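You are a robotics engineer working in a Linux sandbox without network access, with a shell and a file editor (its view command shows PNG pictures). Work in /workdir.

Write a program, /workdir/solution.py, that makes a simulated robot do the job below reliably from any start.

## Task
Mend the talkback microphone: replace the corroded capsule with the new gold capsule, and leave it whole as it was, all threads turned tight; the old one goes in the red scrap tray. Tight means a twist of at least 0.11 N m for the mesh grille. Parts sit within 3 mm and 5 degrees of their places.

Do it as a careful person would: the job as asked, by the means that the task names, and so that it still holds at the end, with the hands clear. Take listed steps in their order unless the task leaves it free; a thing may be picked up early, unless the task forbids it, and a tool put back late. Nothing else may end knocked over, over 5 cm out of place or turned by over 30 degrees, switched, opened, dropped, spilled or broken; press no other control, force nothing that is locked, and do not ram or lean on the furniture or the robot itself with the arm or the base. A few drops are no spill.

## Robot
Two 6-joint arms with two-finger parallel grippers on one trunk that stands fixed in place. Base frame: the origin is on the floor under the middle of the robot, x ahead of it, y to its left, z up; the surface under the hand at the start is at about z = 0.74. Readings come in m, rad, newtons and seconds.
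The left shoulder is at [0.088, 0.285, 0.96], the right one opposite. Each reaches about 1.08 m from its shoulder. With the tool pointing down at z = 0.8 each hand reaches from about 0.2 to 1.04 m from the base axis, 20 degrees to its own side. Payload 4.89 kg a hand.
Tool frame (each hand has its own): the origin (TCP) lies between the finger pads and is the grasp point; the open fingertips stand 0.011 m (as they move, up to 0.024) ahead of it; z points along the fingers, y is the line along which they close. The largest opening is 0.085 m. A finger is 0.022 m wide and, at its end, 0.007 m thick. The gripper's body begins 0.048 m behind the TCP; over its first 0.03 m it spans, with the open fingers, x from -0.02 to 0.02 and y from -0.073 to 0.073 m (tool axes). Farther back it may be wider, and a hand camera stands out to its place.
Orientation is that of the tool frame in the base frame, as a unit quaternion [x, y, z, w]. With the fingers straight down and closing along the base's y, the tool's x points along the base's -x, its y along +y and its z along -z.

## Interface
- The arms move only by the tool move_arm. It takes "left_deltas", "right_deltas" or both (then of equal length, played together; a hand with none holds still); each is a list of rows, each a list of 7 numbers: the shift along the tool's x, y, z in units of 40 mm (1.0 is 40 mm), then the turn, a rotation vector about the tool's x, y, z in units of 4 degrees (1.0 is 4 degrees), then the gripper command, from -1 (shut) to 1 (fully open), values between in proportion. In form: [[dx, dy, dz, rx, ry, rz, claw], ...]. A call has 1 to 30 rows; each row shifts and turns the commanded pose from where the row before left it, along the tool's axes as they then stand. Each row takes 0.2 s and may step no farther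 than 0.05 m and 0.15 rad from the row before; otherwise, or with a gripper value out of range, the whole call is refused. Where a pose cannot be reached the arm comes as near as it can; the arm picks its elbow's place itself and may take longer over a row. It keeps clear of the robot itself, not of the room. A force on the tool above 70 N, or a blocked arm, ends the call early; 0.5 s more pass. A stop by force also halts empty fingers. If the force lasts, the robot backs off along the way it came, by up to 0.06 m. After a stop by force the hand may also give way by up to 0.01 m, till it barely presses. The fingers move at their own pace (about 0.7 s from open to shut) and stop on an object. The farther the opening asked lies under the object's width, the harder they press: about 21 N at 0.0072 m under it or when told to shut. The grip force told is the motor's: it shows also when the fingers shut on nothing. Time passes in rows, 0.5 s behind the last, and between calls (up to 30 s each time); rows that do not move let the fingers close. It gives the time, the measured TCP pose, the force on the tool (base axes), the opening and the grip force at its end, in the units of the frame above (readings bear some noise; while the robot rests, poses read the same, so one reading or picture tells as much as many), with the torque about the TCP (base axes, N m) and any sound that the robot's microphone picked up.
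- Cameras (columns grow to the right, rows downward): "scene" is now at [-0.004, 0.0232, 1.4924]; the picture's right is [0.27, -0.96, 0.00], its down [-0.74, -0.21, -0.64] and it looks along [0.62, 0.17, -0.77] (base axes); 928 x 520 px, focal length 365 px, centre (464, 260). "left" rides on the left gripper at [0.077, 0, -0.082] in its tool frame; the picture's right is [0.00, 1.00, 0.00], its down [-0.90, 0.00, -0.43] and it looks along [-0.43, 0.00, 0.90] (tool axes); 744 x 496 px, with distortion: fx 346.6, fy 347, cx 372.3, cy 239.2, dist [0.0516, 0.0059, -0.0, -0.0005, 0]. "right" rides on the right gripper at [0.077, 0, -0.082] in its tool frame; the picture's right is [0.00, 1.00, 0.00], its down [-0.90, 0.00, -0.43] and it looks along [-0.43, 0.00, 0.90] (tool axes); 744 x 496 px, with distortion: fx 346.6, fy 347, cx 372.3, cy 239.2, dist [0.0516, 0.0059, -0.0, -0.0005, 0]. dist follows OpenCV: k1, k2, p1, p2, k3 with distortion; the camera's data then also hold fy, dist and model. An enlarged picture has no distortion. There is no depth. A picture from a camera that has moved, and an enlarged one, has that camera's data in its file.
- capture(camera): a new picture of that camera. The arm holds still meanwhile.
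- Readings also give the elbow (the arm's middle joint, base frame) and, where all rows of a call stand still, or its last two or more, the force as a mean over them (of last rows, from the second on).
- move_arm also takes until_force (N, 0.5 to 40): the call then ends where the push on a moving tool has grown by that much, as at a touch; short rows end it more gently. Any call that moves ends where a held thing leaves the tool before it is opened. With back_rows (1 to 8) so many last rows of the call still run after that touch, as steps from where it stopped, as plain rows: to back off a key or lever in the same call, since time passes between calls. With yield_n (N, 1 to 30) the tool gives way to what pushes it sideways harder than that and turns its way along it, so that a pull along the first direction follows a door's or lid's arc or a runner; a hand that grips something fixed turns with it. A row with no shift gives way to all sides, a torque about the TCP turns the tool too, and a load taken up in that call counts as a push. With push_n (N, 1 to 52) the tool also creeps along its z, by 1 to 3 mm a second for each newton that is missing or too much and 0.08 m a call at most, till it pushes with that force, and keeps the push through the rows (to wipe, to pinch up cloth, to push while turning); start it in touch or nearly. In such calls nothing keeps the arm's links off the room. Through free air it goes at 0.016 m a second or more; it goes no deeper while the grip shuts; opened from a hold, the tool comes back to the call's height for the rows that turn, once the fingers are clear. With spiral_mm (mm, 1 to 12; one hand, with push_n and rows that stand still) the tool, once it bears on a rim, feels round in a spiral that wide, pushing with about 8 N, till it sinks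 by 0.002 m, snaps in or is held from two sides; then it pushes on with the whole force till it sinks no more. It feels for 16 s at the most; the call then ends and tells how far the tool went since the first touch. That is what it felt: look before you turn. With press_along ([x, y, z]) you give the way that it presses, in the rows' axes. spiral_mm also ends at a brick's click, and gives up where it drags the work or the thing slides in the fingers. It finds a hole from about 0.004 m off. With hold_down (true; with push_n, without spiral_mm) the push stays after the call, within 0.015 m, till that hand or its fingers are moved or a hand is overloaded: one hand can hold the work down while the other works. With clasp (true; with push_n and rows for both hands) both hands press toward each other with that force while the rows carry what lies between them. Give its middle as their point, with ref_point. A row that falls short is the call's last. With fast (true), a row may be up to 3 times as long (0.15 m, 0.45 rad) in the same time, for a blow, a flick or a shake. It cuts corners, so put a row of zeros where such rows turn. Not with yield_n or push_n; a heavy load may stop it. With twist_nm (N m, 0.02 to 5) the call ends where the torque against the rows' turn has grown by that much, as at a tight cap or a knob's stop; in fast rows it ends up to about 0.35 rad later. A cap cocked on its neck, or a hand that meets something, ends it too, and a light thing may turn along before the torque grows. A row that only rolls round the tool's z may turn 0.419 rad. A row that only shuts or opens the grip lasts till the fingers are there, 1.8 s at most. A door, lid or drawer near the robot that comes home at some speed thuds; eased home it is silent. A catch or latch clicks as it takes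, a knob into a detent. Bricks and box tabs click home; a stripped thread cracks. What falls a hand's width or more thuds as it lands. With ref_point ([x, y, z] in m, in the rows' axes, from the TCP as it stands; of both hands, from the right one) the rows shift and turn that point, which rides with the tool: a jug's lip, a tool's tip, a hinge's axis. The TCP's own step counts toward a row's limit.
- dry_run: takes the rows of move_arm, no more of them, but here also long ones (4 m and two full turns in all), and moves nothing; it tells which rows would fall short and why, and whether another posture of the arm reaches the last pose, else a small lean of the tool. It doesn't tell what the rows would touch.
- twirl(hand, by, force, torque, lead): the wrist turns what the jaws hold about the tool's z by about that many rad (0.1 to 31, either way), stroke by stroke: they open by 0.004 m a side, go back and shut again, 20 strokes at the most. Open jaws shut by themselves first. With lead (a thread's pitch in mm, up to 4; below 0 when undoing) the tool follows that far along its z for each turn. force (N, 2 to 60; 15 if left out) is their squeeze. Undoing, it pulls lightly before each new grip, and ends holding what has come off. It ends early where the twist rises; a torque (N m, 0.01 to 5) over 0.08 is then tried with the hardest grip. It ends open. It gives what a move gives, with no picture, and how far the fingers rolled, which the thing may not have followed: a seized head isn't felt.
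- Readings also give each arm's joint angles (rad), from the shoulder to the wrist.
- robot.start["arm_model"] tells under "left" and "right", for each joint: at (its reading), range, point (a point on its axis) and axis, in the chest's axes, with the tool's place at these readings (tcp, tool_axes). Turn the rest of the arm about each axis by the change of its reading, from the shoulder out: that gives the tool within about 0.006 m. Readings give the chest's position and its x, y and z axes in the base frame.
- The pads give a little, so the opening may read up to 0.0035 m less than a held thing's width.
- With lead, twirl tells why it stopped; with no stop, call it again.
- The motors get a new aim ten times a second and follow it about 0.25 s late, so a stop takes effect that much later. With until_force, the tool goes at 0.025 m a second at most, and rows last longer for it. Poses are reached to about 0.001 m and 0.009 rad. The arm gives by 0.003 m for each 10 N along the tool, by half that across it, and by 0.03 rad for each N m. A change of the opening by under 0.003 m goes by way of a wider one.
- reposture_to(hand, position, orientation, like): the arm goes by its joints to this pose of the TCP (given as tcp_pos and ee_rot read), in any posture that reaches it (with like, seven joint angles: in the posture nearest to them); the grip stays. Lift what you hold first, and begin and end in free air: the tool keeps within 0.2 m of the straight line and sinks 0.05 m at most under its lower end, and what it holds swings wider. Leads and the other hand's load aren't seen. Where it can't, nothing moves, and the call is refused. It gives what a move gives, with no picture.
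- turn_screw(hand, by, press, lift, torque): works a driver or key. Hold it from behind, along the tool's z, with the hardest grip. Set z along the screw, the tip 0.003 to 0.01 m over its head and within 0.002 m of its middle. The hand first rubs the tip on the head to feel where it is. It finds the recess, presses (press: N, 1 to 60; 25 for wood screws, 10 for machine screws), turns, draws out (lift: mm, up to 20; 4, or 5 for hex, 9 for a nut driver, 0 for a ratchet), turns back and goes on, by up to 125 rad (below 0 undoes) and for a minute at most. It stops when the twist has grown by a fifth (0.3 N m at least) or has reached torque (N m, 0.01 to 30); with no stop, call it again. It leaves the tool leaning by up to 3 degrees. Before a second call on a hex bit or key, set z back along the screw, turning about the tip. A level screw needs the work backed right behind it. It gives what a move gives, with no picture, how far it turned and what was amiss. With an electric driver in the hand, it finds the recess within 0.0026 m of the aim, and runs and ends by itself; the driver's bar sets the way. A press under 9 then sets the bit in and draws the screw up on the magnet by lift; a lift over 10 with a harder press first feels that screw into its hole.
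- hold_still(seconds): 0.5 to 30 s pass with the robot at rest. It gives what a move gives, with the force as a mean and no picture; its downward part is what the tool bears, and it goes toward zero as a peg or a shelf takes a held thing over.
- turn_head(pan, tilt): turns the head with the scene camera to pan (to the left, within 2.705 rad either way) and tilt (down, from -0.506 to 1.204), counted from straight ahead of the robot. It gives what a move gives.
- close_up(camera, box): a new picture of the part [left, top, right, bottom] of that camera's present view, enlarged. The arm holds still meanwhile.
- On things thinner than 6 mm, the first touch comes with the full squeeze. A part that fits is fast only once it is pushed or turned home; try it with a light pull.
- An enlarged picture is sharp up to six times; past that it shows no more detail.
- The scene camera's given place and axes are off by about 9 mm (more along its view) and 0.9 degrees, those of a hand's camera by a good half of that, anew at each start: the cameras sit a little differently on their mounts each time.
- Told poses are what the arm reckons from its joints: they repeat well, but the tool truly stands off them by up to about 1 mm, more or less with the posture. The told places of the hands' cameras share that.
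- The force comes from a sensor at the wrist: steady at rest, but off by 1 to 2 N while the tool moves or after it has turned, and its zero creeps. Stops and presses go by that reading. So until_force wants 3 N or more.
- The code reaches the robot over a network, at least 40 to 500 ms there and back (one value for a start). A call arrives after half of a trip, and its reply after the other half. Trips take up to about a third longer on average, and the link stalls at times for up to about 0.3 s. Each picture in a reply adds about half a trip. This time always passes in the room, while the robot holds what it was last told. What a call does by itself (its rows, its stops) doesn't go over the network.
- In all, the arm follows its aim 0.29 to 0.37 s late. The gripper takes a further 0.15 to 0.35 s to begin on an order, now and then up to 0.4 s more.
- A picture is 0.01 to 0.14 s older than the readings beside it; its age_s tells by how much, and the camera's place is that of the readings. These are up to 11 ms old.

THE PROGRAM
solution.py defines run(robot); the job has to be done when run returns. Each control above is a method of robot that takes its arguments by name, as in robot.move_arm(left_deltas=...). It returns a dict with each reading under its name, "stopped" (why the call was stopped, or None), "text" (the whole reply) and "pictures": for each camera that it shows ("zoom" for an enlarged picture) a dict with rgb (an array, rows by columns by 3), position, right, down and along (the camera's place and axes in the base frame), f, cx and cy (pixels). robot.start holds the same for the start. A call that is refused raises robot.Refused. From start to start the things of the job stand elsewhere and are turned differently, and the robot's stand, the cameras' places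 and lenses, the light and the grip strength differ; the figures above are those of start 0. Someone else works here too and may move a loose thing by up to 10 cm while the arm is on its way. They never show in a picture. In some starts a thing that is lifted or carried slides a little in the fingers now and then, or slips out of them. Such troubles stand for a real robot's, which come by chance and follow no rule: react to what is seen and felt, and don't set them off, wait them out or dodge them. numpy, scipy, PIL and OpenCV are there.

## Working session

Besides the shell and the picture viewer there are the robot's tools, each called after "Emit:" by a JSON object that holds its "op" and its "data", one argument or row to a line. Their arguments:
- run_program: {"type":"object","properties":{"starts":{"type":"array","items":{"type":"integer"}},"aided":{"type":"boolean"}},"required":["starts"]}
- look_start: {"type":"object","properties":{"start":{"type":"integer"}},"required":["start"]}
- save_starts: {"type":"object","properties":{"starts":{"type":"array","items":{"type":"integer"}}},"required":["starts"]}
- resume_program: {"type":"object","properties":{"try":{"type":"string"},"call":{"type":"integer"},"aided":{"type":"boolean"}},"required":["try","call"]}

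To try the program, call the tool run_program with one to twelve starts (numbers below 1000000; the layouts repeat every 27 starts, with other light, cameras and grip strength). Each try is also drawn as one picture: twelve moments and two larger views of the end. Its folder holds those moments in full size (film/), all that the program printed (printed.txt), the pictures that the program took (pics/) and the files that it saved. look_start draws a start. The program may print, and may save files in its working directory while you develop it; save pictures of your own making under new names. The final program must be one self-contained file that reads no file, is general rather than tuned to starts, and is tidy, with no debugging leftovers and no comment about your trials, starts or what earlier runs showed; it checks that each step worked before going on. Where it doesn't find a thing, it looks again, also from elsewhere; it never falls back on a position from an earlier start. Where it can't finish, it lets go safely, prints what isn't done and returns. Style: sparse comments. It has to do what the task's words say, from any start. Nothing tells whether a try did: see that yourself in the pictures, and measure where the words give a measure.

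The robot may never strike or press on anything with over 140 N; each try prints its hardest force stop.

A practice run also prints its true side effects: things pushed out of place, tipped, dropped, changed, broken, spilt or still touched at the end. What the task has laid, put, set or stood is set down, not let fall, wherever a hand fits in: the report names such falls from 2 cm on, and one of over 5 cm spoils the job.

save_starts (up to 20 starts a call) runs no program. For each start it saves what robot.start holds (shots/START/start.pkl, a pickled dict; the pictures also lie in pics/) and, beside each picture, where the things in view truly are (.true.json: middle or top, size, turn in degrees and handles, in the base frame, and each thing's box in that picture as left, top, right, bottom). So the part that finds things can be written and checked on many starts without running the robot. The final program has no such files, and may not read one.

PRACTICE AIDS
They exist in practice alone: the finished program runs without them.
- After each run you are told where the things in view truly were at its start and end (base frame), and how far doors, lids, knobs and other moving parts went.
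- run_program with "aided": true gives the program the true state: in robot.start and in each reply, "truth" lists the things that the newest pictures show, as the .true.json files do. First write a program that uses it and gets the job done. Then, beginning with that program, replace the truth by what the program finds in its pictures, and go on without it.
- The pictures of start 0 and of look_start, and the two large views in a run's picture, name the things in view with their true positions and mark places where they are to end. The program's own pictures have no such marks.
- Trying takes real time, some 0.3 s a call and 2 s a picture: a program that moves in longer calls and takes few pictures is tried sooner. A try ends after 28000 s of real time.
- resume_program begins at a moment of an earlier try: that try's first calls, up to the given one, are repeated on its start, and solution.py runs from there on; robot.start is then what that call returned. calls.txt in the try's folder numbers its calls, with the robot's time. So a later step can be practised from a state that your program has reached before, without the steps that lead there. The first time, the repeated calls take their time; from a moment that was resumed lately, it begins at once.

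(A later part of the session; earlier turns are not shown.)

View /workdir/v/sc0.png

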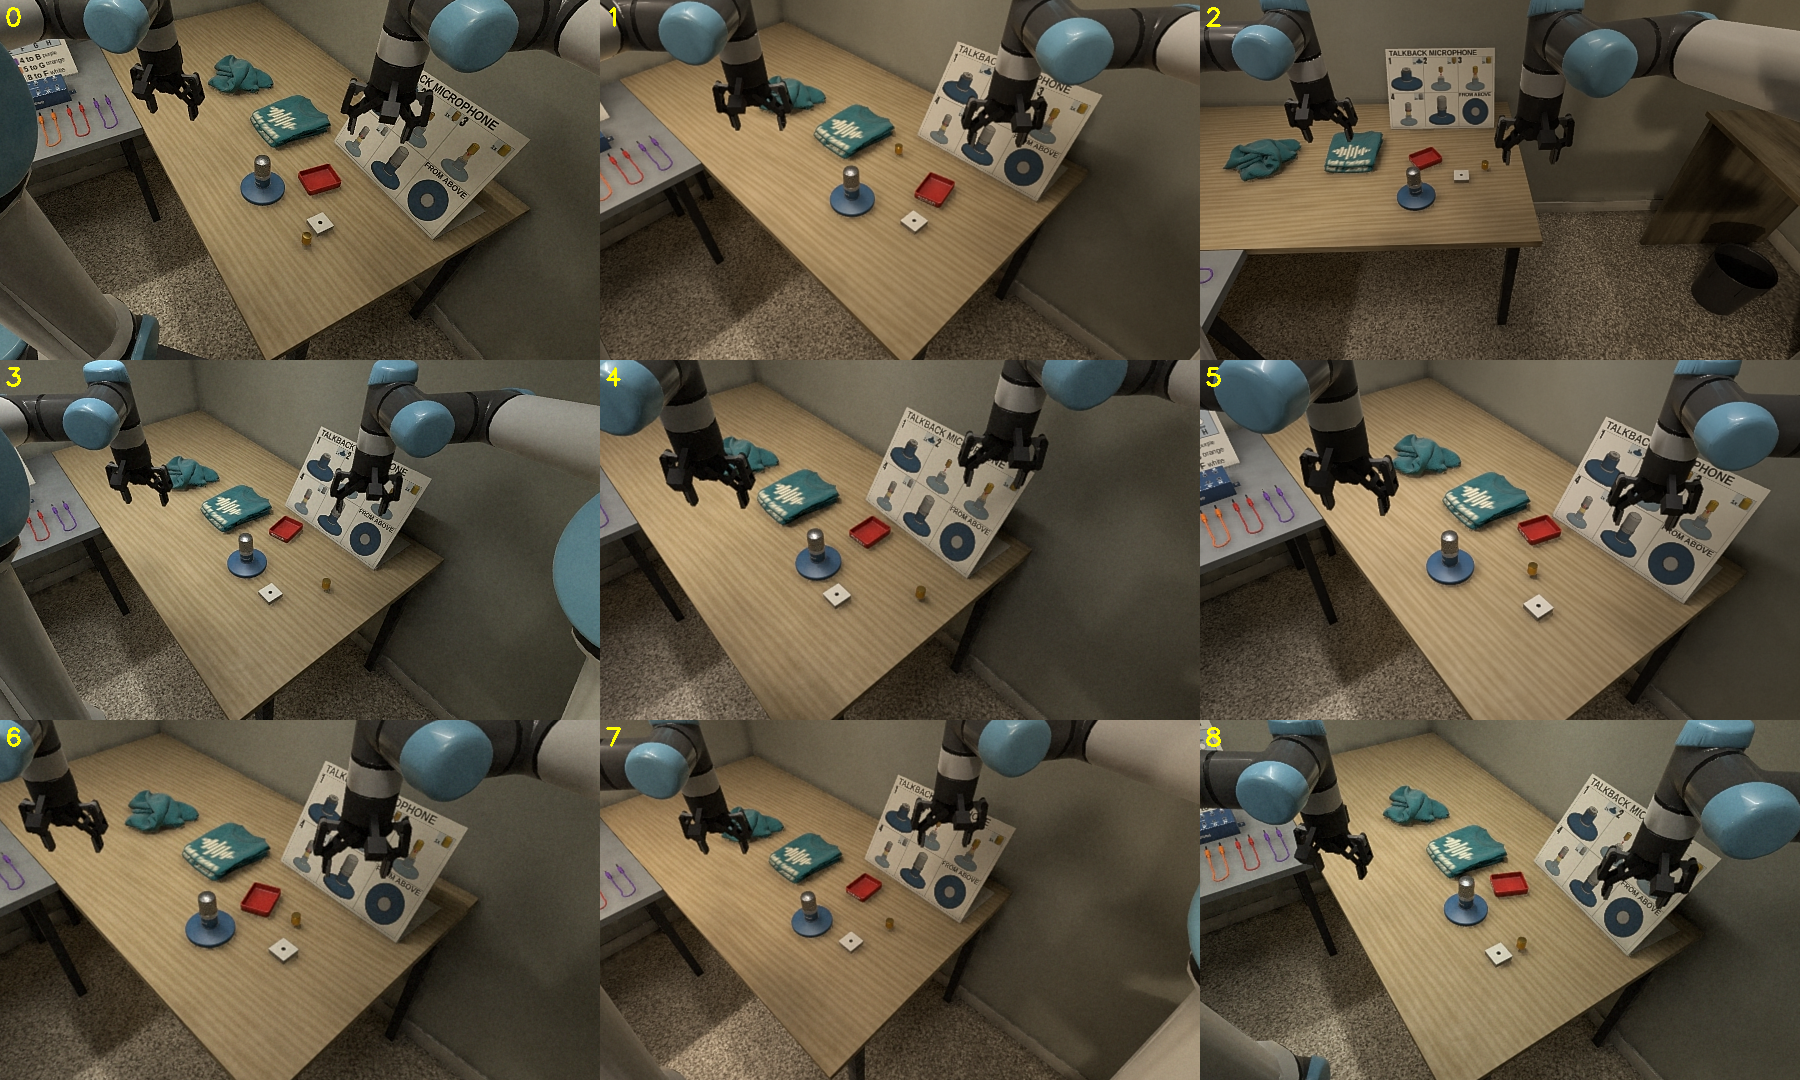

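View /workdir/v/sc1.png

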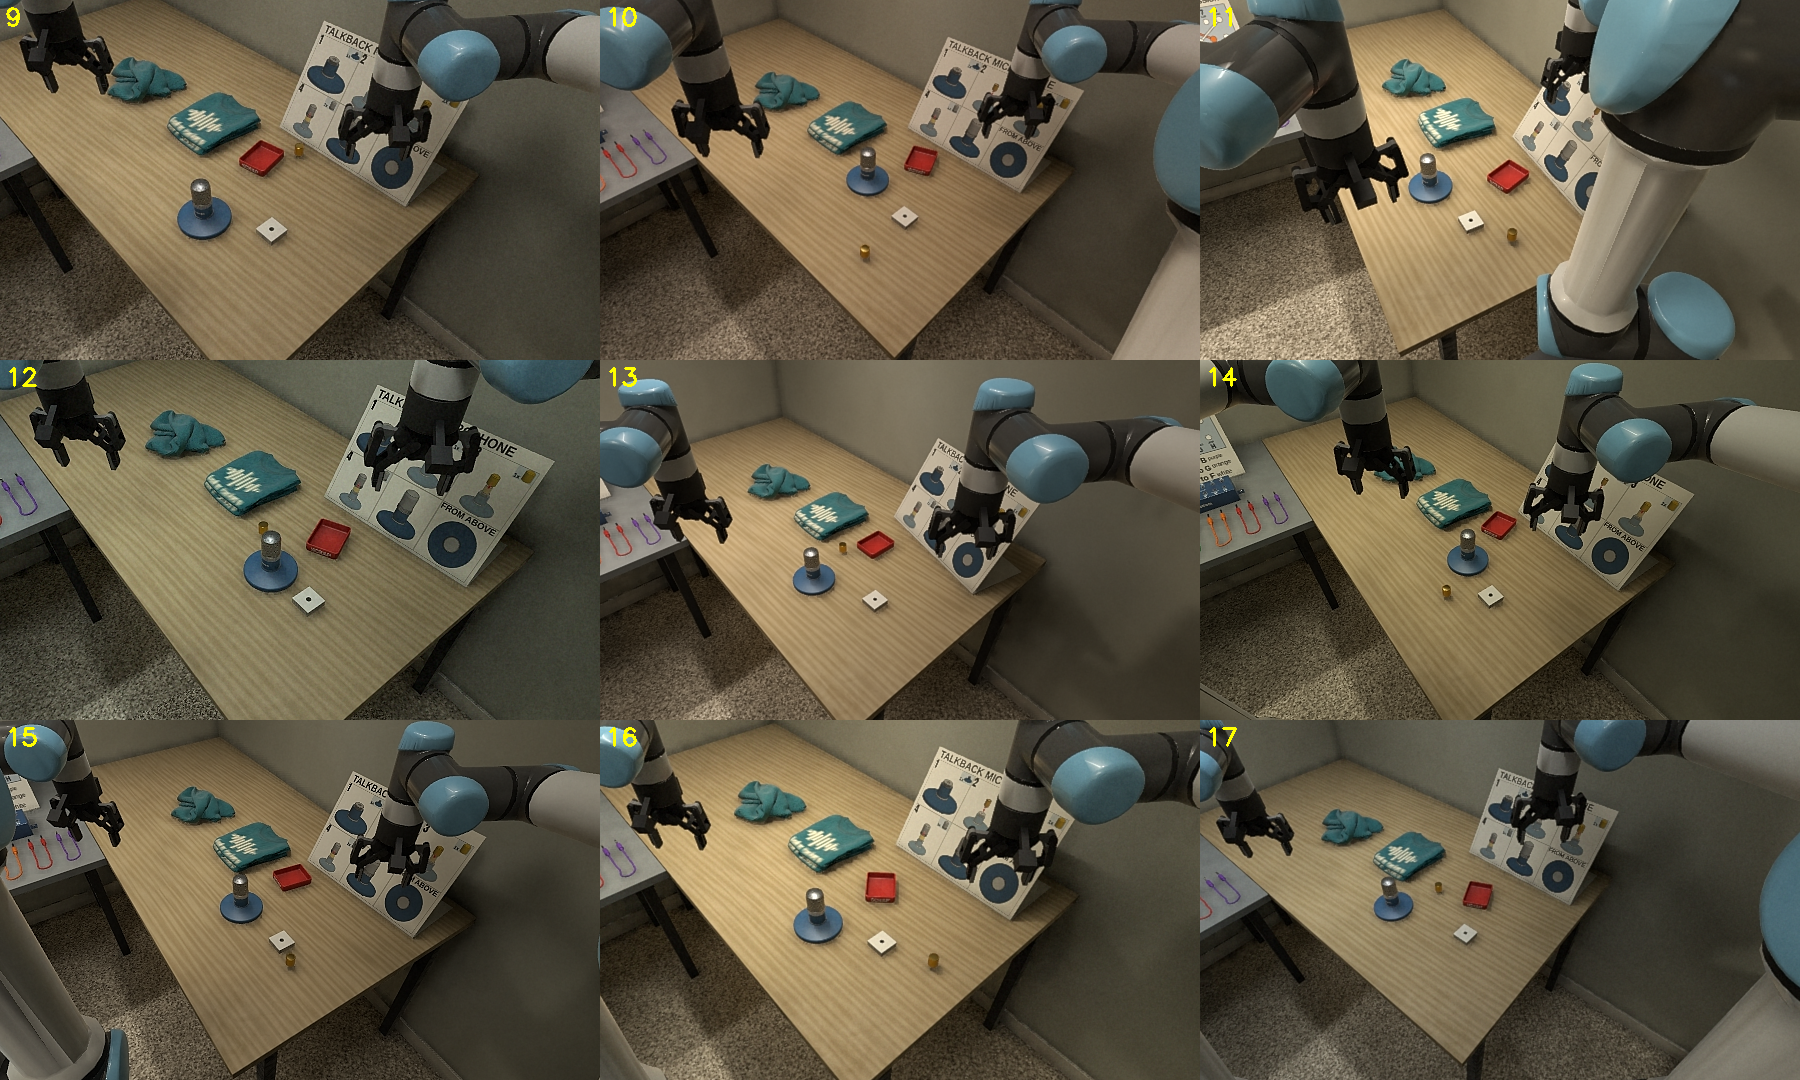

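```bash
cd /workdir; cat > solution.py <<'E'
import numpy as np, cv2
def proj(c,p):
    d=np.array(p)-c['position']
    z=d@c['along']
    return c['cx']+c['f']*(d@c['right'])/z, c['cy']+c['f']*(d@c['down'])/z
def run(robot):
    c=robot.start['pictures']['scene']
    print(robot.start.get('truth'))
    print([a for a in dir(robot) if not a.startswith('_')])
    r=robot.close_up(camera='scene',box=[365,103,515,193])
    print(r['text'])
    print({k:{a:(b if a!='rgb' else b.shape) for a,b in v.items()} for k,v in r['pictures'].items()})
    for p in ([0.78,0.122,0.8],[0.914,-0.108,0.757]):
        u,v=proj(c,p)
        r=robot.close_up(camera='scene',box=[int(u-50),int(v-30),int(u+50),int(v+30)])
    r=robot.move_arm(left_deltas=[[0,0,0.5,0,0,0,1]])
    print(r['text'], r.keys(), r['pictures'].keys())
    r=robot.dry_run(left_deltas=[[0,0,0.5,0,0,0,1]])
    print(r['text'], r.keys())
    r=robot.dry_run(left_deltas=[[-20,0,0.5,0,0,0,1]])
    print(r['text'], r.keys())
    r=robot.hold_still(seconds=0.5)
    print(r['text'], r.keys())
    r=robot.capture(camera='left')
    print(r['text'], r.keys())
E
```

```text
(no output)
```

Emit:
{"op": "run_program", "data": {
  "starts": [2],
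  "aided": true
}}

```text
start 2: the program ran to its end; ended at 7 s after 8 calls; force stops 0; side effects: none; picture: runs/003_start2/film.png
truly, at the start (base frame, m): talkback microphone middle [0.78, 0.122, 0.774], turned -73.0 degrees; gold capsule middle [0.914, -0.108, 0.757], turned -86.0 degrees; mesh grille middle [0.78, 0.122, 0.828], turned -73.0 degrees; red scrap tray top [0.969, 0.102, 0.744], turned -149.0 degrees
truly, at the end (base frame, m): talkback microphone middle [0.78, 0.122, 0.774], turned -73.0 degrees; gold capsule middle [0.914, -0.108, 0.757], turned -86.0 degrees; mesh grille middle [0.78, 0.122, 0.828], turned -73.0 degrees; red scrap tray top [0.969, 0.102, 0.744], turned -149.0 degrees; folded teal t-shirt middle [1.023, 0.362, 0.771], turned -89.0 degrees; red scrap tray middle [0.969, 0.102, 0.752], turned -149.0 degrees; folded teal t-shirt middle [1.021, 0.365, 0.75], turned -91.0 degrees
, -0.01, 0.0]
right_finger_gap: 0.0851
right_grip_force: 0.1
right_joint angles: [0.253, 0.098, 0.0, 1.639, 1.735, 1.571, 0.253]
right_elbow: [0.0979, -0.4028, 1.3829]
left joints allow a turn about the tool's z of: [2.967, -2.967]
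chest position: [0.0001, -0.0001, 0.96]
chest axes: [[1.0, 0.0, 0.0], [0.0, 1.0, 0.0], [0.0, 0.0, 1.0]]
head pan, tilt: [-0.033, 0.775] dict_keys(['stopped', 'text', 'clock', 'left_tcp_pos', 'left_ee_rot', 'left_contact_force', 'left_torque', 'left_finger_gap', 'left_grip_force', 'left_joint angles', 'left_elbow', 'right_tcp_pos', 'right_ee_rot', 'right_contact_force', 'right_torque', 'right_finger_gap', 'right_grip_force', 'right_joint angles', 'right_elbow', "left joints allow a turn about the tool's z of", 'chest position', 'chest axes', 'head pan, tilt', 'truth', 'pictures']) dict_keys([])
every row is in reach dict_keys(['stopped', 'text', 'every row is in reach', 'truth', 'pictures'])
left hand would fall short: row 1 (row 1: joint 3 at its end (1 is at the shoulder); short by 0.554 m and 0.0 rad; no clear posture reaches the last pose from here) dict_keys(['stopped', 'text', 'left hand would fall short', 'truth', 'pictures'])
clock: 5.9
left_tcp_pos: [0.6748, 0.2884, 1.0262]
left_ee_rot: [-0.001, 1.0, 0.0, 0.0]
left_contact_force: [-0.1, 0.2, 0.1]
left_mean force: [0.07, 0.34, 0.28]
left_torque: [-0.04, -0.02, 0.0]
left_finger_gap: 0.0851
left_grip_force: 0.0
left_joint angles: [-0.005, 0.321, 0.0, 1.496, 1.815, 1.571, -0.003]
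left_elbow: [0.1941, 0.4141, 1.3631]
right_tcp_pos: [0.5376, -0.1579, 1.0764]
right_ee_rot: [0.0, 1.0, 0.0, 0.0]
right_contact_force: [0.2, 0.0, 0.4]
right_mean force: [0.2, 0.08, 0.17]
right_torque: [0.0, 0.03, 0.0]
right_finger_gap: 0.0851
right_grip_force: 0.0
right_joint angles: [0.253, 0.098, 0.0, 1.639, 1.735, 1.571, 0.253]
right_elbow: [0.0979, -0.4028, 1.3829]
chest position: [0.0001, -0.0001, 0.96]
chest axes: [[1.0, 0.0, 0.0], [0.0, 1.0, 0.0], [0.0, 0.0, 1.0]]
head pan, tilt: [-0.033, 0.775] dict_keys(['stopped', 'text', 'clock', 'left_tcp_pos', 'left_ee_rot', 'left_contact_force', 'left_mean force', 'left_torque', 'left_finger_gap', 'left_grip_force', 'left_joint angles', 'left_elbow', 'right_tcp_pos', 'right_ee_rot', 'right_contact_force', 'right_mean force', 'right_torque', 'right_finger_gap', 'right_grip_force', 'right_joint angles', 'right_elbow', 'chest position', 'chest axes', 'head pan, tilt', 'truth', 'pictures'])
taken dict_keys(['stopped', 'text', 'taken', 'truth', 'pictures'])
```

```bash
cd /workdir; ls runs/003_start2 runs/003_start2/*/; cat runs/003_start2/calls.txt; head -c 4500 runs/003_start2/printed.txt
```

```text
runs/003_start2:
calls.txt
film
film.png
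pics
printed.txt
solution.py

runs/003_start2/film/:
00_0s.png
01_0s.png
02_0s.png
03_6s.png
04_6s.png
05_6s.png
06_6s.png
07_6s.png
08_6s.png
09_7s.png
10_7s.png
11_7s.png

runs/003_start2/pics/:
000_left.json
000_left.png
000_right.json
000_right.png
000_scene.json
000_scene.png
001_zoom.json
001_zoom.png
002_zoom.json
002_zoom.png
003_zoom.json
003_zoom.png
009_left.json
009_left.png
1 0.3 s close_up
2 1.1 s close_up
3 1.8 s close_up
4 3.3 s move_arm
5 3.9 s dry_run
6 4.4 s dry_run
7 5.9 s hold_still
8 6.3 s capture
[{'name': 'talkback microphone', 'centre': [0.78, 0.122, 0.774], 'size': [0.124, 0.124, 0.068], 'yaw': -73.0, 'tilt': 0, 'foot_top_z': [0.74, 0.808]}, {'name': 'gold capsule', 'centre': [0.914, -0.108, 0.757], 'size': [0.024, 0.024, 0.034], 'yaw': -86.0, 'tilt': 0, 'foot_top_z': [0.74, 0.774]}, {'name': 'mesh grille', 'centre': [0.78, 0.122, 0.828], 'size': [0.043, 0.043, 0.06], 'yaw': -73.0, 'tilt': 0, 'foot_top_z': [0.798, 0.859]}, {'name': 'red scrap tray', 'top': [0.969, 0.102, 0.744], 'size': [0.07, 0.09], 'yaw': -149.0}]
['Refused', 'start']
5.78 times; it has an f, cx and cy of its own
{'zoom': {'position': array([ 0.0049, -0.003 ,  1.501 ]), 'right': array([-0.0332, -0.9994,  0.    ]), 'down': array([-0.6995,  0.0233, -0.7143]), 'along': array([ 0.7139, -0.0237, -0.6999]), 'f': 1936.9, 'cx': 602.7, 'cy': 907.1, 'age_s': 0.109, 'rgb': (520, 928, 3)}}
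clock: 3.3
left_tcp_pos: [0.6748, 0.2884, 1.026]
left_ee_rot: [-0.001, 1.0, 0.0, 0.0]
left_contact_force: [0.3, 0.6, 0.3]
left_torque: [-0.1, 0.04, -0.01]
left_finger_gap: 0.0851
left_grip_force: 0.0
left_joint angles: [-0.003, 0.321, 0.0, 1.494, 1.815, 1.571, -0.003]
left_elbow: [0.1941, 0.4141, 1.3631]
right_tcp_pos: [0.5375, -0.1579, 1.0764]
right_ee_rot: [0.0, 1.0, 0.0, 0.0]
right_contact_force: [0.0, 0.1, 0.4]
right_torque: [-0.01, -0.01, 0.0]
right_finger_gap: 0.0851
right_grip_force: 0.1
right_joint angles: [0.253, 0.098, 0.0, 1.639, 1.735, 1.571, 0.253]
right_elbow: [0.0979, -0.4028, 1.3829]
left joints allow a turn about the tool's z of: [2.967, -2.967]
chest position: [0.0001, -0.0001, 0.96]
chest axes: [[1.0, 0.0, 0.0], [0.0, 1.0, 0.0], [0.0, 0.0, 1.0]]
head pan, tilt: [-0.033, 0.775] dict_keys(['stopped', 'text', 'clock', 'left_tcp_pos', 'left_ee_rot', 'left_contact_force', 'left_torque', 'left_finger_gap', 'left_grip_force', 'left_joint angles', 'left_elbow', 'right_tcp_pos', 'right_ee_rot', 'right_contact_force', 'right_torque', 'right_finger_gap', 'right_grip_force', 'right_joint angles', 'right_elbow', "left joints allow a turn about the tool's z of", 'chest position', 'chest axes', 'head pan, tilt', 'truth', 'pictures']) dict_keys([])
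every row is in reach dict_keys(['stopped', 'text', 'every row is in reach', 'truth', 'pictures'])
left hand would fall short: row 1 (row 1: joint 3 at its end (1 is at the shoulder); short by 0.554 m and 0.0 rad; no clear posture reaches the last pose from here) dict_keys(['stopped', 'text', 'left hand would fall short', 'truth', 'pictures'])
clock: 5.9
left_tcp_pos: [0.6748, 0.2884, 1.0262]
left_ee_rot: [-0.001, 1.0, 0.0, 0.0]
left_contact_force: [-0.1, 0.2, 0.1]
left_mean force: [0.07, 0.34, 0.28]
left_torque: [-0.04, -0.02, 0.0]
left_finger_gap: 0.0851
left_grip_force: 0.0
left_joint angles: [-0.005, 0.321, 0.0, 1.496, 1.815, 1.571, -0.003]
left_elbow: [0.1941, 0.4141, 1.3631]
right_tcp_pos: [0.5376, -0.1579, 1.0764]
right_ee_rot: [0.0, 1.0, 0.0, 0.0]
right_contact_force: [0.2, 0.0, 0.4]
right_mean force: [0.2, 0.08, 0.17]
right_torque: [0.0, 0.03, 0.0]
right_finger_gap: 0.0851
right_grip_force: 0.0
right_joint angles: [0.253, 0.098, 0.0, 1.639, 1.735, 1.571, 0.253]
right_elbow: [0.0979, -0.4028, 1.3829]
chest position: [0.0001, -0.0001, 0.96]
chest axes: [[1.0, 0.0, 0.0], [0.0, 1.0, 0.0], [0.0, 0.0, 1.0]]
head pan, tilt: [-0.033, 0.775] dict_keys(['stopped', 'text', 'clock', 'left_tcp_pos', 'left_ee_rot', 'left_contact_force', 'left_mean force', 'left_torque', 'left_finger_gap', 'left_grip_force', 'left_joint angles', 'left_elbow', 'right_tcp_pos', 'right_ee_rot', 'right_contact_force', 'right_mean force', 'right_torque', 'right_finger_gap', 'right_grip_force', 'right_joint angles', 'right_elbow', 'chest position', 'chest axes', 'head pan, tilt', 'truth', 'pictures'])
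taken dict_keys(['stopped', 'text', 'taken', 'truth', 'pictures'])
```

View /workdir/runs/003_start2/pics/001_zoom.png

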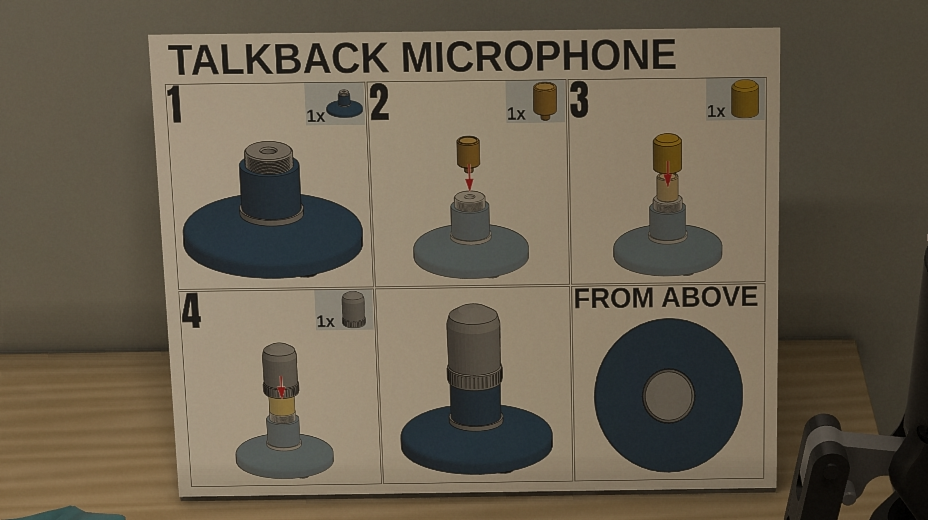

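View /workdir/runs/003_start2/pics/002_zoom.png

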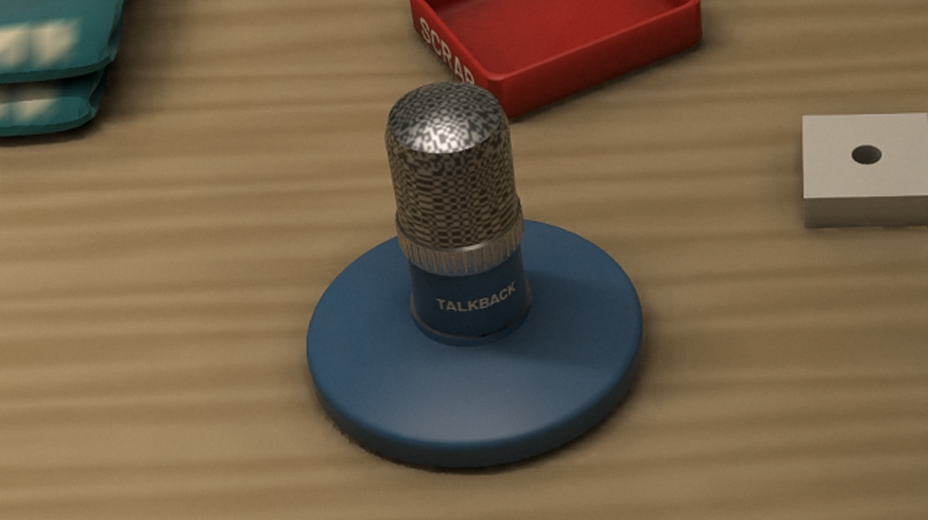

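View /workdir/runs/003_start2/pics/003_zoom.png

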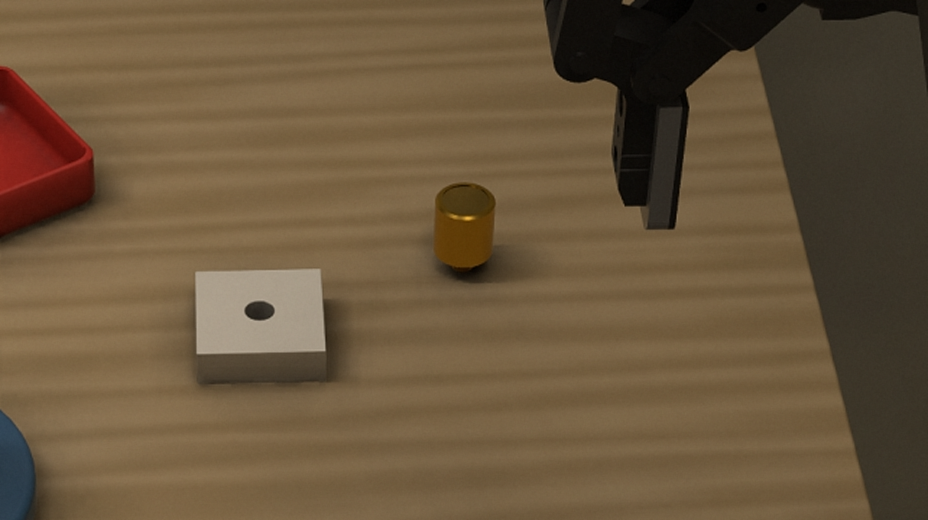

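```bash
cd /workdir; mkdir -p dev; cat > dev/x0.py <<'E'
import numpy as np, cv2
from scipy.spatial.transform import Rotation as Rot
np.set_printoptions(precision=4, suppress=True, linewidth=200)
def down(yaw=0., lean=0.):
    return Rot.from_euler('z',yaw).as_matrix()@Rot.from_euler('y',-lean).as_matrix()@np.diag([-1.,1,-1])
def claw(gap): return float(np.clip(gap/0.0425-1,-1,1))
def proj(c,p):
    d=np.array(p)-c['position']; z=d@c['along']
    return c['cx']+c['f']*(d@c['right'])/z, c['cy']+c['f']*(d@c['down'])/z
class B:
    def __init__(s,robot):
        s.r=robot; s.last=robot.start; s.cl={'left':1.,'right':1.}
        if 'left_tcp_pos' not in s.last: s.last=robot.hold_still(seconds=0.5)
        s.scene=robot.start['pictures'].get('scene')
    def pose(s,h): return np.array(s.last[h+'_tcp_pos']), Rot.from_quat(s.last[h+'_ee_rot']).as_matrix()
    def show(s,h,tag=''):
        r=s.last
        known=('clock','left_','right_','chest','head pan','left joints','right joints')
        extra=[l for l in r['text'].split('\n') if not l.startswith(known)]
        R=s.pose(h)[1]
        print(tag,r['clock'],h,r[h+'_tcp_pos'],'yaw %.1f'%np.degrees(np.arctan2(-R[0,1],R[1,1])),'F',r.get(h+'_mean force',r[h+'_contact_force']),'T',r[h+'_torque'],'gap',r[h+'_finger_gap'],r[h+'_grip_force'],r['stopped'],extra)
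    def go(s,h,p=None,R=None,gap=None,step=0.03,rstep=0.14,still=0,tag='',**kw):
        p0,R0=s.pose(h)
        p=p0 if p is None else np.array(p,float); R=R0 if R is None else R
        if gap is not None: s.cl[h]=claw(gap)
        rv=Rot.from_matrix(R0.T@R).as_rotvec()
        n=max(1,int(np.ceil(max(np.linalg.norm(p-p0)/step,np.linalg.norm(rv)/rstep))))
        rows=[]
        for i in range(n):
            Ri=R0@Rot.from_rotvec(rv*i/n).as_matrix()
            rows.append([*(Ri.T@(p-p0)/n/0.04),*(np.degrees(rv/n)/4),s.cl[h]])
        rows+= [[0]*6+[s.cl[h]]]*still
        rows=[[float(x) for x in r] for r in rows]
        for i in range(0,len(rows),30):
            s.last=s.r.move_arm(**{h+'_deltas':rows[i:i+30]},**kw)
            if s.last['stopped']: break
        s.show(h,tag)
        return s.last
    def rows(s,h,rows,tag='',**kw):
        s.cl[h]=rows[-1][6]
        s.last=s.r.move_arm(**{h+'_deltas':[[float(x) for x in r] for r in rows]},**kw); s.show(h,tag); return s.last
    def grip(s,h,gap,tag='grip',**kw):
        return s.rows(h,[[0]*6+[claw(gap)]],tag,**kw)
    def still(s,h,t=0.5,tag='still'):
        s.last=s.r.hold_still(seconds=t); s.show(h,tag); return s.last
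    def twirl(s,h,**kw):
        s.last=s.r.twirl(hand=h,**kw); s.show(h,'twirl'); return s.last
    def zscene(s,p,w=80):
        if s.scene is None: s.scene=s.r.capture(camera='scene')['pictures']['scene']
        u,v=proj(s.scene,p)
        r=s.r.close_up(camera='scene',box=[int(u-w),int(v-w*.56),int(u+w),int(v+w*.56)]); s.tr(r); return r
    def cap(s,h):
        r=s.r.capture(camera=h); s.tr(r); return r
    def zhand(s,h,p,w=90):
        P,R=s.pose(h)
        c=dict(position=P+R@[.077,0,-.082],right=R@[0,1,0],down=R@[-.903,0,-.43],along=R@[-.43,0,.903],f=347,cx=372,cy=240)
        u,v=proj(c,p)
        r=s.r.close_up(camera=h,box=[int(u-w),int(v-w*.667),int(u+w),int(v+w*.667)]); s.tr(r); return r
    def tr(s,r):
        for t in r.get('truth') or []:
            if 'centre' in t and not any(k in t['name'] for k in ('shirt','leaflet','holder','tray')): print('    T',t['name'],t['centre'],t['size'],t['yaw'],t['tilt'],t['foot_top_z'])
def find(r,name):
    return [t for t in r['truth'] if name in t['name'] and 'centre' in t][0]
E
cat dev/x0.py - > solution.py <<'E'
def run(robot):
    b=B(robot)
    m=np.array(find(robot.start,'talkback')['centre'])
    x,y=m[:2]
    b.go('right',[x-0.07,y-0.17,0.93],down(np.radians(68),np.radians(35)))
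    b.zhand('right',[x,y,0.8],130)
    b.go('left',[x,y,0.92],down())
    b.cap('left')
    b.go('left',[x,y,0.835],down(),gap=0.06)
    b.grip('left',0.035)
    b.zhand('right',[x,y,0.8],130)
    b.twirl('left',by=-6,force=20,lead=-2)
    b.zhand('right',[x,y,0.8],130)
    b.twirl('left',by=-20,force=20,lead=-2)
    b.zhand('right',[x,y,0.8],130)
    b.cap('left')
E
```

```text
(no output)
```

Emit:
{"op": "run_program", "data": {
  "starts": [0],
  "aided": true
}}

```text
start 0: the program ran to its end; ended at 123 s after 12 calls; force stops 0; side effects: tm grille is still touched; picture: runs/004_start0/film.png
truly, at the start (base frame, m): talkback microphone middle [0.644, 0.215, 0.774], turned -141.0 degrees; gold capsule middle [0.502, 0.062, 0.757], turned 114.0 degrees; mesh grille middle [0.644, 0.215, 0.828], turned -141.0 degrees; red scrap tray top [0.713, 0.069, 0.744], turned 37.0 degrees; capsule holder middle [0.562, 0.039, 0.748], turned -135.0 degrees; microphone leaflet middle [0.811, -0.158, 0.873], turned -135.0 degrees; red scrap tray middle [0.713, 0.069, 0.752], turned 37.0 degrees
truly, at the end (base frame, m): talkback microphone middle [0.644, 0.215, 0.774], turned -141.0 degrees; gold capsule middle [0.502, 0.062, 0.757], turned 114.0 degrees; mesh grille middle [0.644, 0.216, 0.837], turned 2.0 degrees; red scrap tray top [0.713, 0.069, 0.744], turned 37.0 degrees; capsule holder middle [0.562, 0.039, 0.748], turned -135.0 degrees; red scrap tray middle [0.713, 0.069, 0.752], turned 37.0 degrees; folded teal t-shirt middle [0.944, 0.204, 0.771], turned -134.0 degrees; folded teal t-shirt middle [0.945, 0.208, 0.75], turned -136.0 degrees; microphone leaflet middle [0.811, -0.158, 0.873], turned -135.0 degrees
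 2.9 right [0.574, 0.0452, 0.9299] yaw 68.1 F [2.7, 0.6, -3.0] T [0.12, 0.18, 0.04] gap 0.0853 0.1 None []
    T talkback microphone [0.644, 0.215, 0.774] [0.124, 0.124, 0.068] -141.0 0 [0.74, 0.808]
    T gold capsule [0.502, 0.062, 0.757] [0.024, 0.024, 0.034] 114.0 0 [0.74, 0.774]
    T mesh grille [0.644, 0.215, 0.828] [0.043, 0.043, 0.06] -141.0 0 [0.798, 0.859]
 5.9 left [0.6438, 0.2149, 0.9199] yaw -0.1 F [-0.8, 1.0, -1.2] T [-0.14, -0.09, 0.0] gap 0.0853 0.0 None []
    T talkback microphone [0.644, 0.215, 0.774] [0.124, 0.124, 0.068] -141.0 0 [0.74, 0.808]
    T gold capsule [0.502, 0.062, 0.757] [0.024, 0.024, 0.034] 114.0 0 [0.74, 0.774]
    T mesh grille [0.644, 0.215, 0.828] [0.043, 0.043, 0.06] -141.0 0 [0.798, 0.859]
 7.8 left [0.6444, 0.2151, 0.8353] yaw -0.1 F [-0.8, 0.8, 0.3] T [-0.11, -0.12, 0.01] gap 0.0603 0.1 None []
grip 9.6 left [0.6443, 0.215, 0.8352] yaw -0.1 F [-0.06, 0.83, 0.75] T [-0.16, 0.03, 0.0] gap 0.044 17.0 None []
    T talkback microphone [0.644, 0.215, 0.774] [0.124, 0.124, 0.068] -141.0 0 [0.74, 0.808]
    T gold capsule [0.502, 0.062, 0.757] [0.024, 0.024, 0.034] 114.0 0 [0.74, 0.774]
    T mesh grille [0.644, 0.215, 0.828] [0.043, 0.043, 0.06] -141.0 0 [0.798, 0.859]
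twirl 51.0 left [0.643, 0.215, 0.8376] yaw -16.1 F [-1.12, 0.7, -0.73] T [0.0, -0.23, 0.03] gap 0.0664 0.1 None ['fingers rolled: -6.004', 'strokes: 4']
    T talkback microphone [0.644, 0.215, 0.774] [0.124, 0.124, 0.068] -141.0 0 [0.74, 0.808]
    T gold capsule [0.502, 0.062, 0.757] [0.024, 0.024, 0.034] 114.0 0 [0.74, 0.774]
    T mesh grille [0.644, 0.215, 0.829] [0.043, 0.043, 0.06] -157.0 0 [0.799, 0.86]
twirl 122.3 left [0.6434, 0.2152, 0.847] yaw 144.1 F [2.5, 0.8, 0.2] T [-0.44, 0.55, -0.21] gap 0.044 19.9 it has come off its thread and is still held ['fingers rolled: -15.359', 'strokes: 6', 'stopped: it has come off its thread and is still held']
    T talkback microphone [0.644, 0.215, 0.774] [0.124, 0.124, 0.068] -141.0 0 [0.74, 0.808]
    T gold capsule [0.502, 0.062, 0.757] [0.024, 0.024, 0.034] 114.0 0 [0.74, 0.774]
    T mesh grille [0.644, 0.216, 0.837] [0.043, 0.043, 0.06] 2.0 1 [0.806, 0.868]
    T talkback microphone [0.644, 0.215, 0.774] [0.124, 0.124, 0.068] -141.0 0 [0.74, 0.808]
    T gold capsule [0.502, 0.062, 0.757] [0.024, 0.024, 0.034] 114.0 0 [0.74, 0.774]
    T mesh grille [0.644, 0.216, 0.837] [0.043, 0.043, 0.06] 2.0 1 [0.806, 0.868]
```

```bash
cd /workdir; cat > dev/mont.py <<'E'
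import sys, cv2, numpy as np, glob, os
# mont.py out cols width files...
out=sys.argv[1]; cols=int(sys.argv[2]); w=int(sys.argv[3]); fs=sys.argv[4:]
ims=[]
for f in fs:
    im=cv2.imread(f); h=int(w*2/3); s=min(w/im.shape[1],h/im.shape[0])
    im=cv2.resize(im,None,fx=s,fy=s,interpolation=cv2.INTER_AREA)
    c=np.zeros((h,w,3),np.uint8); c[:min(h,im.shape[0]),:min(w,im.shape[1])]=im[:h,:w]
    cv2.putText(c,'/'.join(f.split('/')[-3::2])[:-4],(3,14),0,0.45,(0,255,255),1); ims.append(c)
while len(ims)%cols: ims.append(ims[0]*0)
cv2.imwrite(out,np.vstack([np.hstack(ims[i:i+cols]) for i in range(0,len(ims),cols)]))
E
ls runs/004_start0/pics/; python3 dev/mont.py v/m.png 2 744 $(ls runs/004_start0/pics/*.png | grep -v 000_ | sed -n '1p;2p;5p;6p')
```

```text
000_left.json
000_left.png
000_right.json
000_right.png
000_scene.json
000_scene.png
002_zoom.json
002_zoom.png
005_left.json
005_left.png
008_zoom.json
008_zoom.png
011_zoom.json
011_zoom.png
014_zoom.json
014_zoom.png
015_left.json
015_left.png
```

View /workdir/v/m.png

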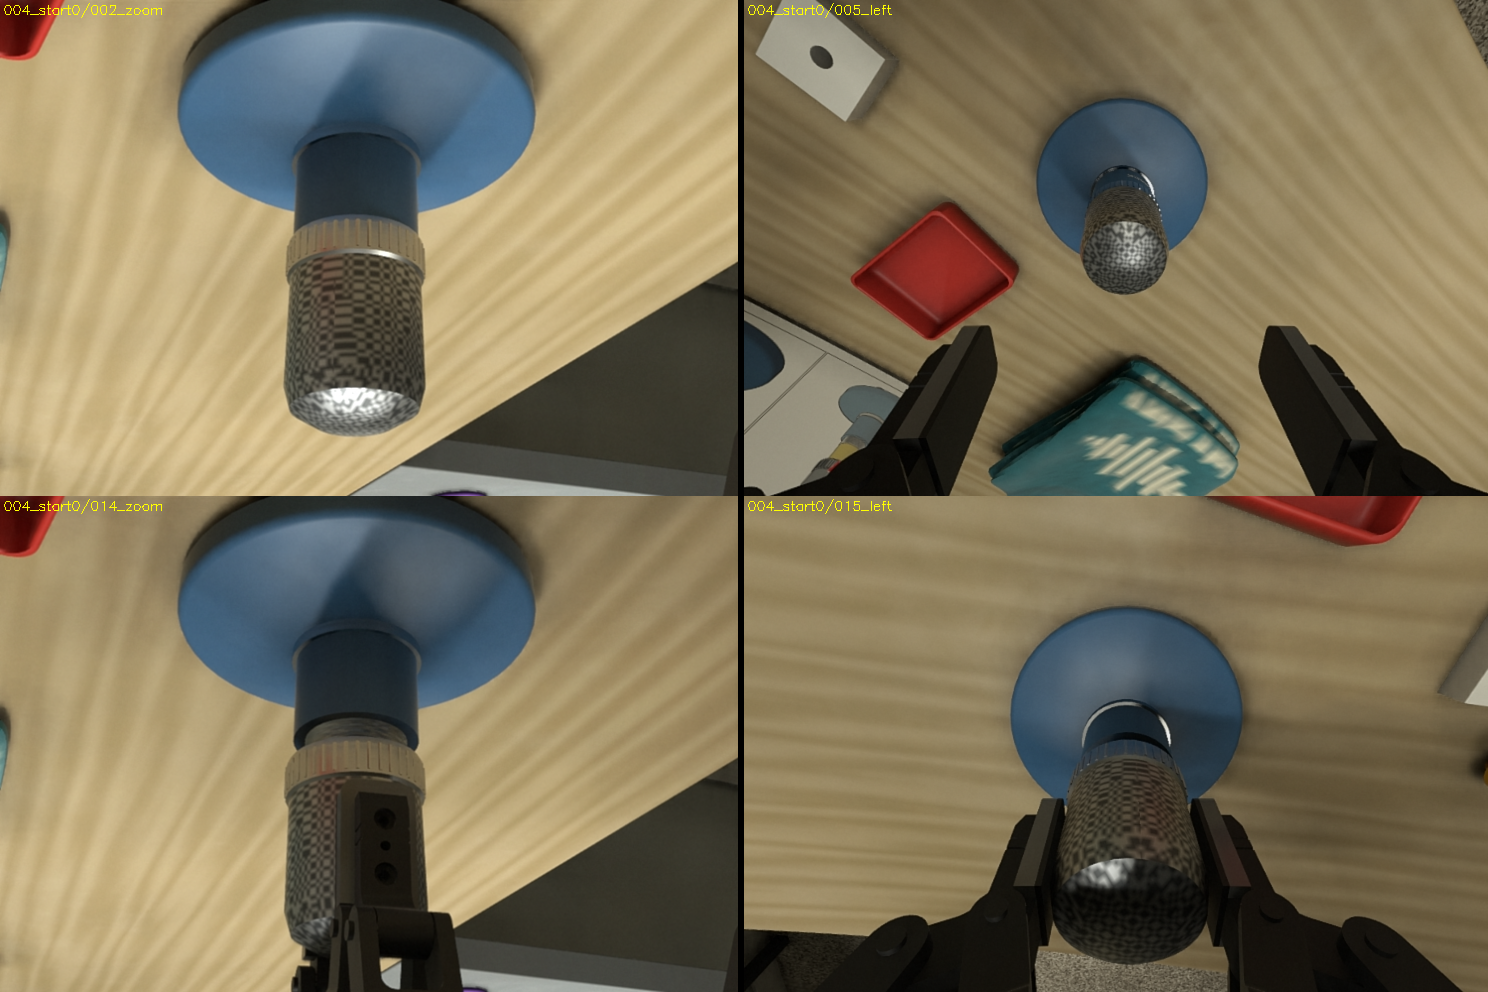

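```bash
cd /workdir; cat dev/x0.py - > solution.py <<'E'
def run(robot):
    b=B(robot)
    x,y=0.644,0.215
    b.cl['left']=-1
    p,R=b.pose('left')
    b.go('left',p+[0,0,0.02],step=0.004,still=2)
    b.go('left',p+[0,0,0.065],step=0.008,still=2)
    b.zhand('right',[x,y,0.83],130)
    b.go('left',[x+0.08,y+0.14,p[2]+0.065],down())
    b.go('left',[x+0.08,y+0.14,0.79],down())
    b.go('left',[x+0.08,y+0.14,0.77],down(),step=0.002,until_force=4)
    b.grip('left',0.07)
    b.go('left',[x+0.08,y+0.14,0.92],down())
    b.cap('left')
    b.go('left',[x,y,0.92],down())
    b.cap('left')
    b.zhand('right',[x,y,0.82],90)
    b.go('left',[x,y,0.845],down(),gap=0.055)
    b.grip('left',0.03)
    b.grip('left',0.024)
    b.cap('left')
    b.go('left',[x,y,0.85],step=0.002,still=2)
    b.go('left',[x,y,0.86],step=0.002,still=2)
    b.go('left',[x,y,0.90],step=0.005,still=2)
    b.zhand('right',[x,y,0.84],110)
    b.cap('left')
E
```

```text
(no output)
```

Emit:
{"op": "resume_program", "data": {
  "try": "004_start0",
  "call": 12,
  "aided": true
}}

```text
start 0: the program ran to its end; ended at 158 s after 21 calls; force stops 0; side effects: tm foam is still touched; picture: runs/005_start0/film.png
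truly, at the start (base frame, m): talkback microphone middle [0.644, 0.215, 0.774], turned -141.0 degrees; gold capsule middle [0.502, 0.062, 0.757], turned 114.0 degrees; mesh grille middle [0.644, 0.215, 0.828], turned -141.0 degrees; red scrap tray top [0.713, 0.069, 0.744], turned 37.0 degrees; capsule holder middle [0.562, 0.039, 0.748], turned -135.0 degrees; microphone leaflet middle [0.811, -0.158, 0.873], turned -135.0 degrees; red scrap tray middle [0.713, 0.069, 0.752], turned 37.0 degrees
truly, at the end (base frame, m): talkback microphone middle [0.644, 0.215, 0.774], turned -141.0 degrees; foam liner middle [0.643, 0.215, 0.881], turned -142.0 degrees; gold capsule middle [0.502, 0.062, 0.757], turned 114.0 degrees; mesh grille middle [0.724, 0.355, 0.77], turned -142.0 degrees; corroded capsule middle [0.644, 0.215, 0.817], turned -141.0 degrees; red scrap tray top [0.713, 0.069, 0.744], turned 37.0 degrees; capsule holder middle [0.562, 0.039, 0.748], turned -135.0 degrees; red scrap tray middle [0.713, 0.069, 0.752], turned 37.0 degrees; microphone leaflet middle [0.811, -0.158, 0.873], turned -135.0 degrees; folded teal t-shirt middle [0.944, 0.204, 0.771], turned -134.0 degrees; folded teal t-shirt middle [0.945, 0.208, 0.75], turned -136.0 degrees
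, 0.808]
    T foam liner [0.644, 0.215, 0.825] [0.032, 0.032, 0.034] -141.0 0 [0.808, 0.842]
    T gold capsule [0.502, 0.062, 0.757] [0.024, 0.024, 0.034] 114.0 0 [0.74, 0.774]
    T mesh grille [0.724, 0.355, 0.77] [0.043, 0.043, 0.06] -142.0 0 [0.74, 0.8]
    T talkback microphone [0.644, 0.215, 0.774] [0.124, 0.124, 0.068] -141.0 0 [0.74, 0.808]
    T foam liner [0.644, 0.215, 0.825] [0.032, 0.032, 0.034] -141.0 0 [0.808, 0.842]
    T gold capsule [0.502, 0.062, 0.757] [0.024, 0.024, 0.034] 114.0 0 [0.74, 0.774]
    T mesh grille [0.724, 0.355, 0.77] [0.043, 0.043, 0.06] -142.0 0 [0.74, 0.8]
 146.0 left [0.6446, 0.2146, 0.8444] yaw 0.1 F [-1.0, 0.1, 0.9] T [-0.02, -0.13, 0.01] gap 0.0552 0.1 None []
grip 147.7 left [0.6444, 0.2146, 0.8443] yaw 0.1 F [-0.33, 0.27, 0.54] T [-0.03, 0.0, 0.01] gap 0.0316 2.7 None []
grip 149.3 left [0.6445, 0.2146, 0.8443] yaw 0.1 F [-0.03, 0.29, 0.56] T [-0.04, -0.02, 0.01] gap 0.0316 19.8 None []
    T talkback microphone [0.644, 0.215, 0.774] [0.124, 0.124, 0.068] -141.0 0 [0.74, 0.808]
    T foam liner [0.644, 0.215, 0.825] [0.032, 0.032, 0.034] -142.0 0 [0.808, 0.842]
    T gold capsule [0.502, 0.062, 0.757] [0.024, 0.024, 0.034] 114.0 0 [0.74, 0.774]
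    T mesh grille [0.724, 0.355, 0.77] [0.043, 0.043, 0.06] -142.0 0 [0.74, 0.8]
 151.6 left [0.6441, 0.2155, 0.8502] yaw 0.1 F [-0.12, -0.4, 0.13] T [0.02, -0.03, -0.01] gap 0.0316 19.5 None []
 154.0 left [0.6436, 0.2147, 0.8599] yaw 0.1 F [0.03, 0.48, -0.47] T [-0.08, 0.04, -0.02] gap 0.0316 19.7 None []
 157.1 left [0.6434, 0.2151, 0.9005] yaw 0.1 F [-0.93, 0.59, -0.3] T [-0.11, -0.05, -0.02] gap 0.0316 19.1 None []
    T talkback microphone [0.644, 0.215, 0.774] [0.124, 0.124, 0.068] -141.0 0 [0.74, 0.808]
    T foam liner [0.643, 0.215, 0.881] [0.032, 0.032, 0.034] -142.0 0 [0.864, 0.898]
    T gold capsule [0.502, 0.062, 0.757] [0.024, 0.024, 0.034] 114.0 0 [0.74, 0.774]
    T mesh grille [0.724, 0.355, 0.77] [0.043, 0.043, 0.06] -142.0 0 [0.74, 0.8]
    T corroded capsule [0.644, 0.215, 0.817] [0.024, 0.024, 0.034] -141.0 0 [0.8, 0.834]
    T talkback microphone [0.644, 0.215, 0.774] [0.124, 0.124, 0.068] -141.0 0 [0.74, 0.808]
    T foam liner [0.643, 0.215, 0.881] [0.032, 0.032, 0.034] -142.0 0 [0.864, 0.898]
    T gold capsule [0.502, 0.062, 0.757] [0.024, 0.024, 0.034] 114.0 0 [0.74, 0.774]
    T mesh grille [0.724, 0.355, 0.77] [0.043, 0.043, 0.06] -142.0 0 [0.74, 0.8]
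    T corroded capsule [0.644, 0.215, 0.817] [0.024, 0.024, 0.034] -141.0 0 [0.8, 0.834]
```

```bash
cd /workdir; grep -v '^    T' runs/005_start0/printed.txt | head -12; tail -3 runs/005_start0/calls.txt; ls runs/005_start0/pics/*.png; python3 dev/mont.py v/m.png 3 600 $(ls runs/005_start0/pics/*.png | tail -7 | sed '4d')
```

```text
 125.7 left [0.6431, 0.2151, 0.8667] yaw 144.1 F [3.76, 0.93, 0.61] T [-0.42, 0.73, -0.21] gap 0.044 20.4 None []
 128.3 left [0.6436, 0.2151, 0.9124] yaw 144.1 F [3.21, 1.33, 1.13] T [-0.46, 0.67, -0.21] gap 0.044 20.1 None []
 133.2 left [0.7239, 0.3548, 0.9121] yaw 0.1 F [0.5, 0.2, -0.5] T [-0.03, 0.06, 0.0] gap 0.044 20.1 None []
 135.2 left [0.7242, 0.3548, 0.7911] yaw 0.1 F [0.1, 0.6, -0.3] T [-0.08, 0.03, 0.0] gap 0.044 20.5 None []
 137.5 left [0.7236, 0.3547, 0.7806] yaw 0.1 F [-0.7, 0.4, 0.4] T [-0.09, -0.16, 0.0] gap 0.044 20.2 stopped in row 8 (left hand): the force on the tool changed by as much as was asked; the commanded pose now lies on the row's line, as far along as the tool got ["stopped in row 8 (left hand): the force on the tool changed by as much as was asked; the commanded pose now lies on the row's line, as far along as the tool got"]
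grip 139.0 left [0.7236, 0.3547, 0.7806] yaw -0.3 F [-0.9, 0.66, -0.1] T [-0.05, -0.13, 0.0] gap 0.0704 0.1 None []
 141.1 left [0.7244, 0.3559, 0.9203] yaw 0.1 F [-1.3, -0.1, -1.3] T [0.01, -0.17, -0.01] gap 0.0704 0.0 None []
 143.6 left [0.644, 0.2142, 0.92] yaw 0.1 F [-0.9, 0.9, 0.1] T [-0.12, -0.1, -0.01] gap 0.07 0.0 None []
 146.0 left [0.6446, 0.2146, 0.8444] yaw 0.1 F [-1.0, 0.1, 0.9] T [-0.02, -0.13, 0.01] gap 0.0552 0.1 None []
grip 147.7 left [0.6444, 0.2146, 0.8443] yaw 0.1 F [-0.33, 0.27, 0.54] T [-0.03, 0.0, 0.01] gap 0.0316 2.7 None []
grip 149.3 left [0.6445, 0.2146, 0.8443] yaw 0.1 F [-0.03, 0.29, 0.56] T [-0.04, -0.02, 0.01] gap 0.0316 19.8 None []
 151.6 left [0.6441, 0.2155, 0.8502] yaw 0.1 F [-0.12, -0.4, 0.13] T [0.02, -0.03, -0.01] gap 0.0316 19.5 None []
31 157.1 s move_arm
32 157.4 s close_up
33 157.8 s capture
runs/005_start0/pics/016_left.png
runs/005_start0/pics/019_zoom.png
runs/005_start0/pics/027_left.png
runs/005_start0/pics/029_left.png
runs/005_start0/pics/030_zoom.png
runs/005_start0/pics/035_left.png
runs/005_start0/pics/040_zoom.png
runs/005_start0/pics/041_left.png
```

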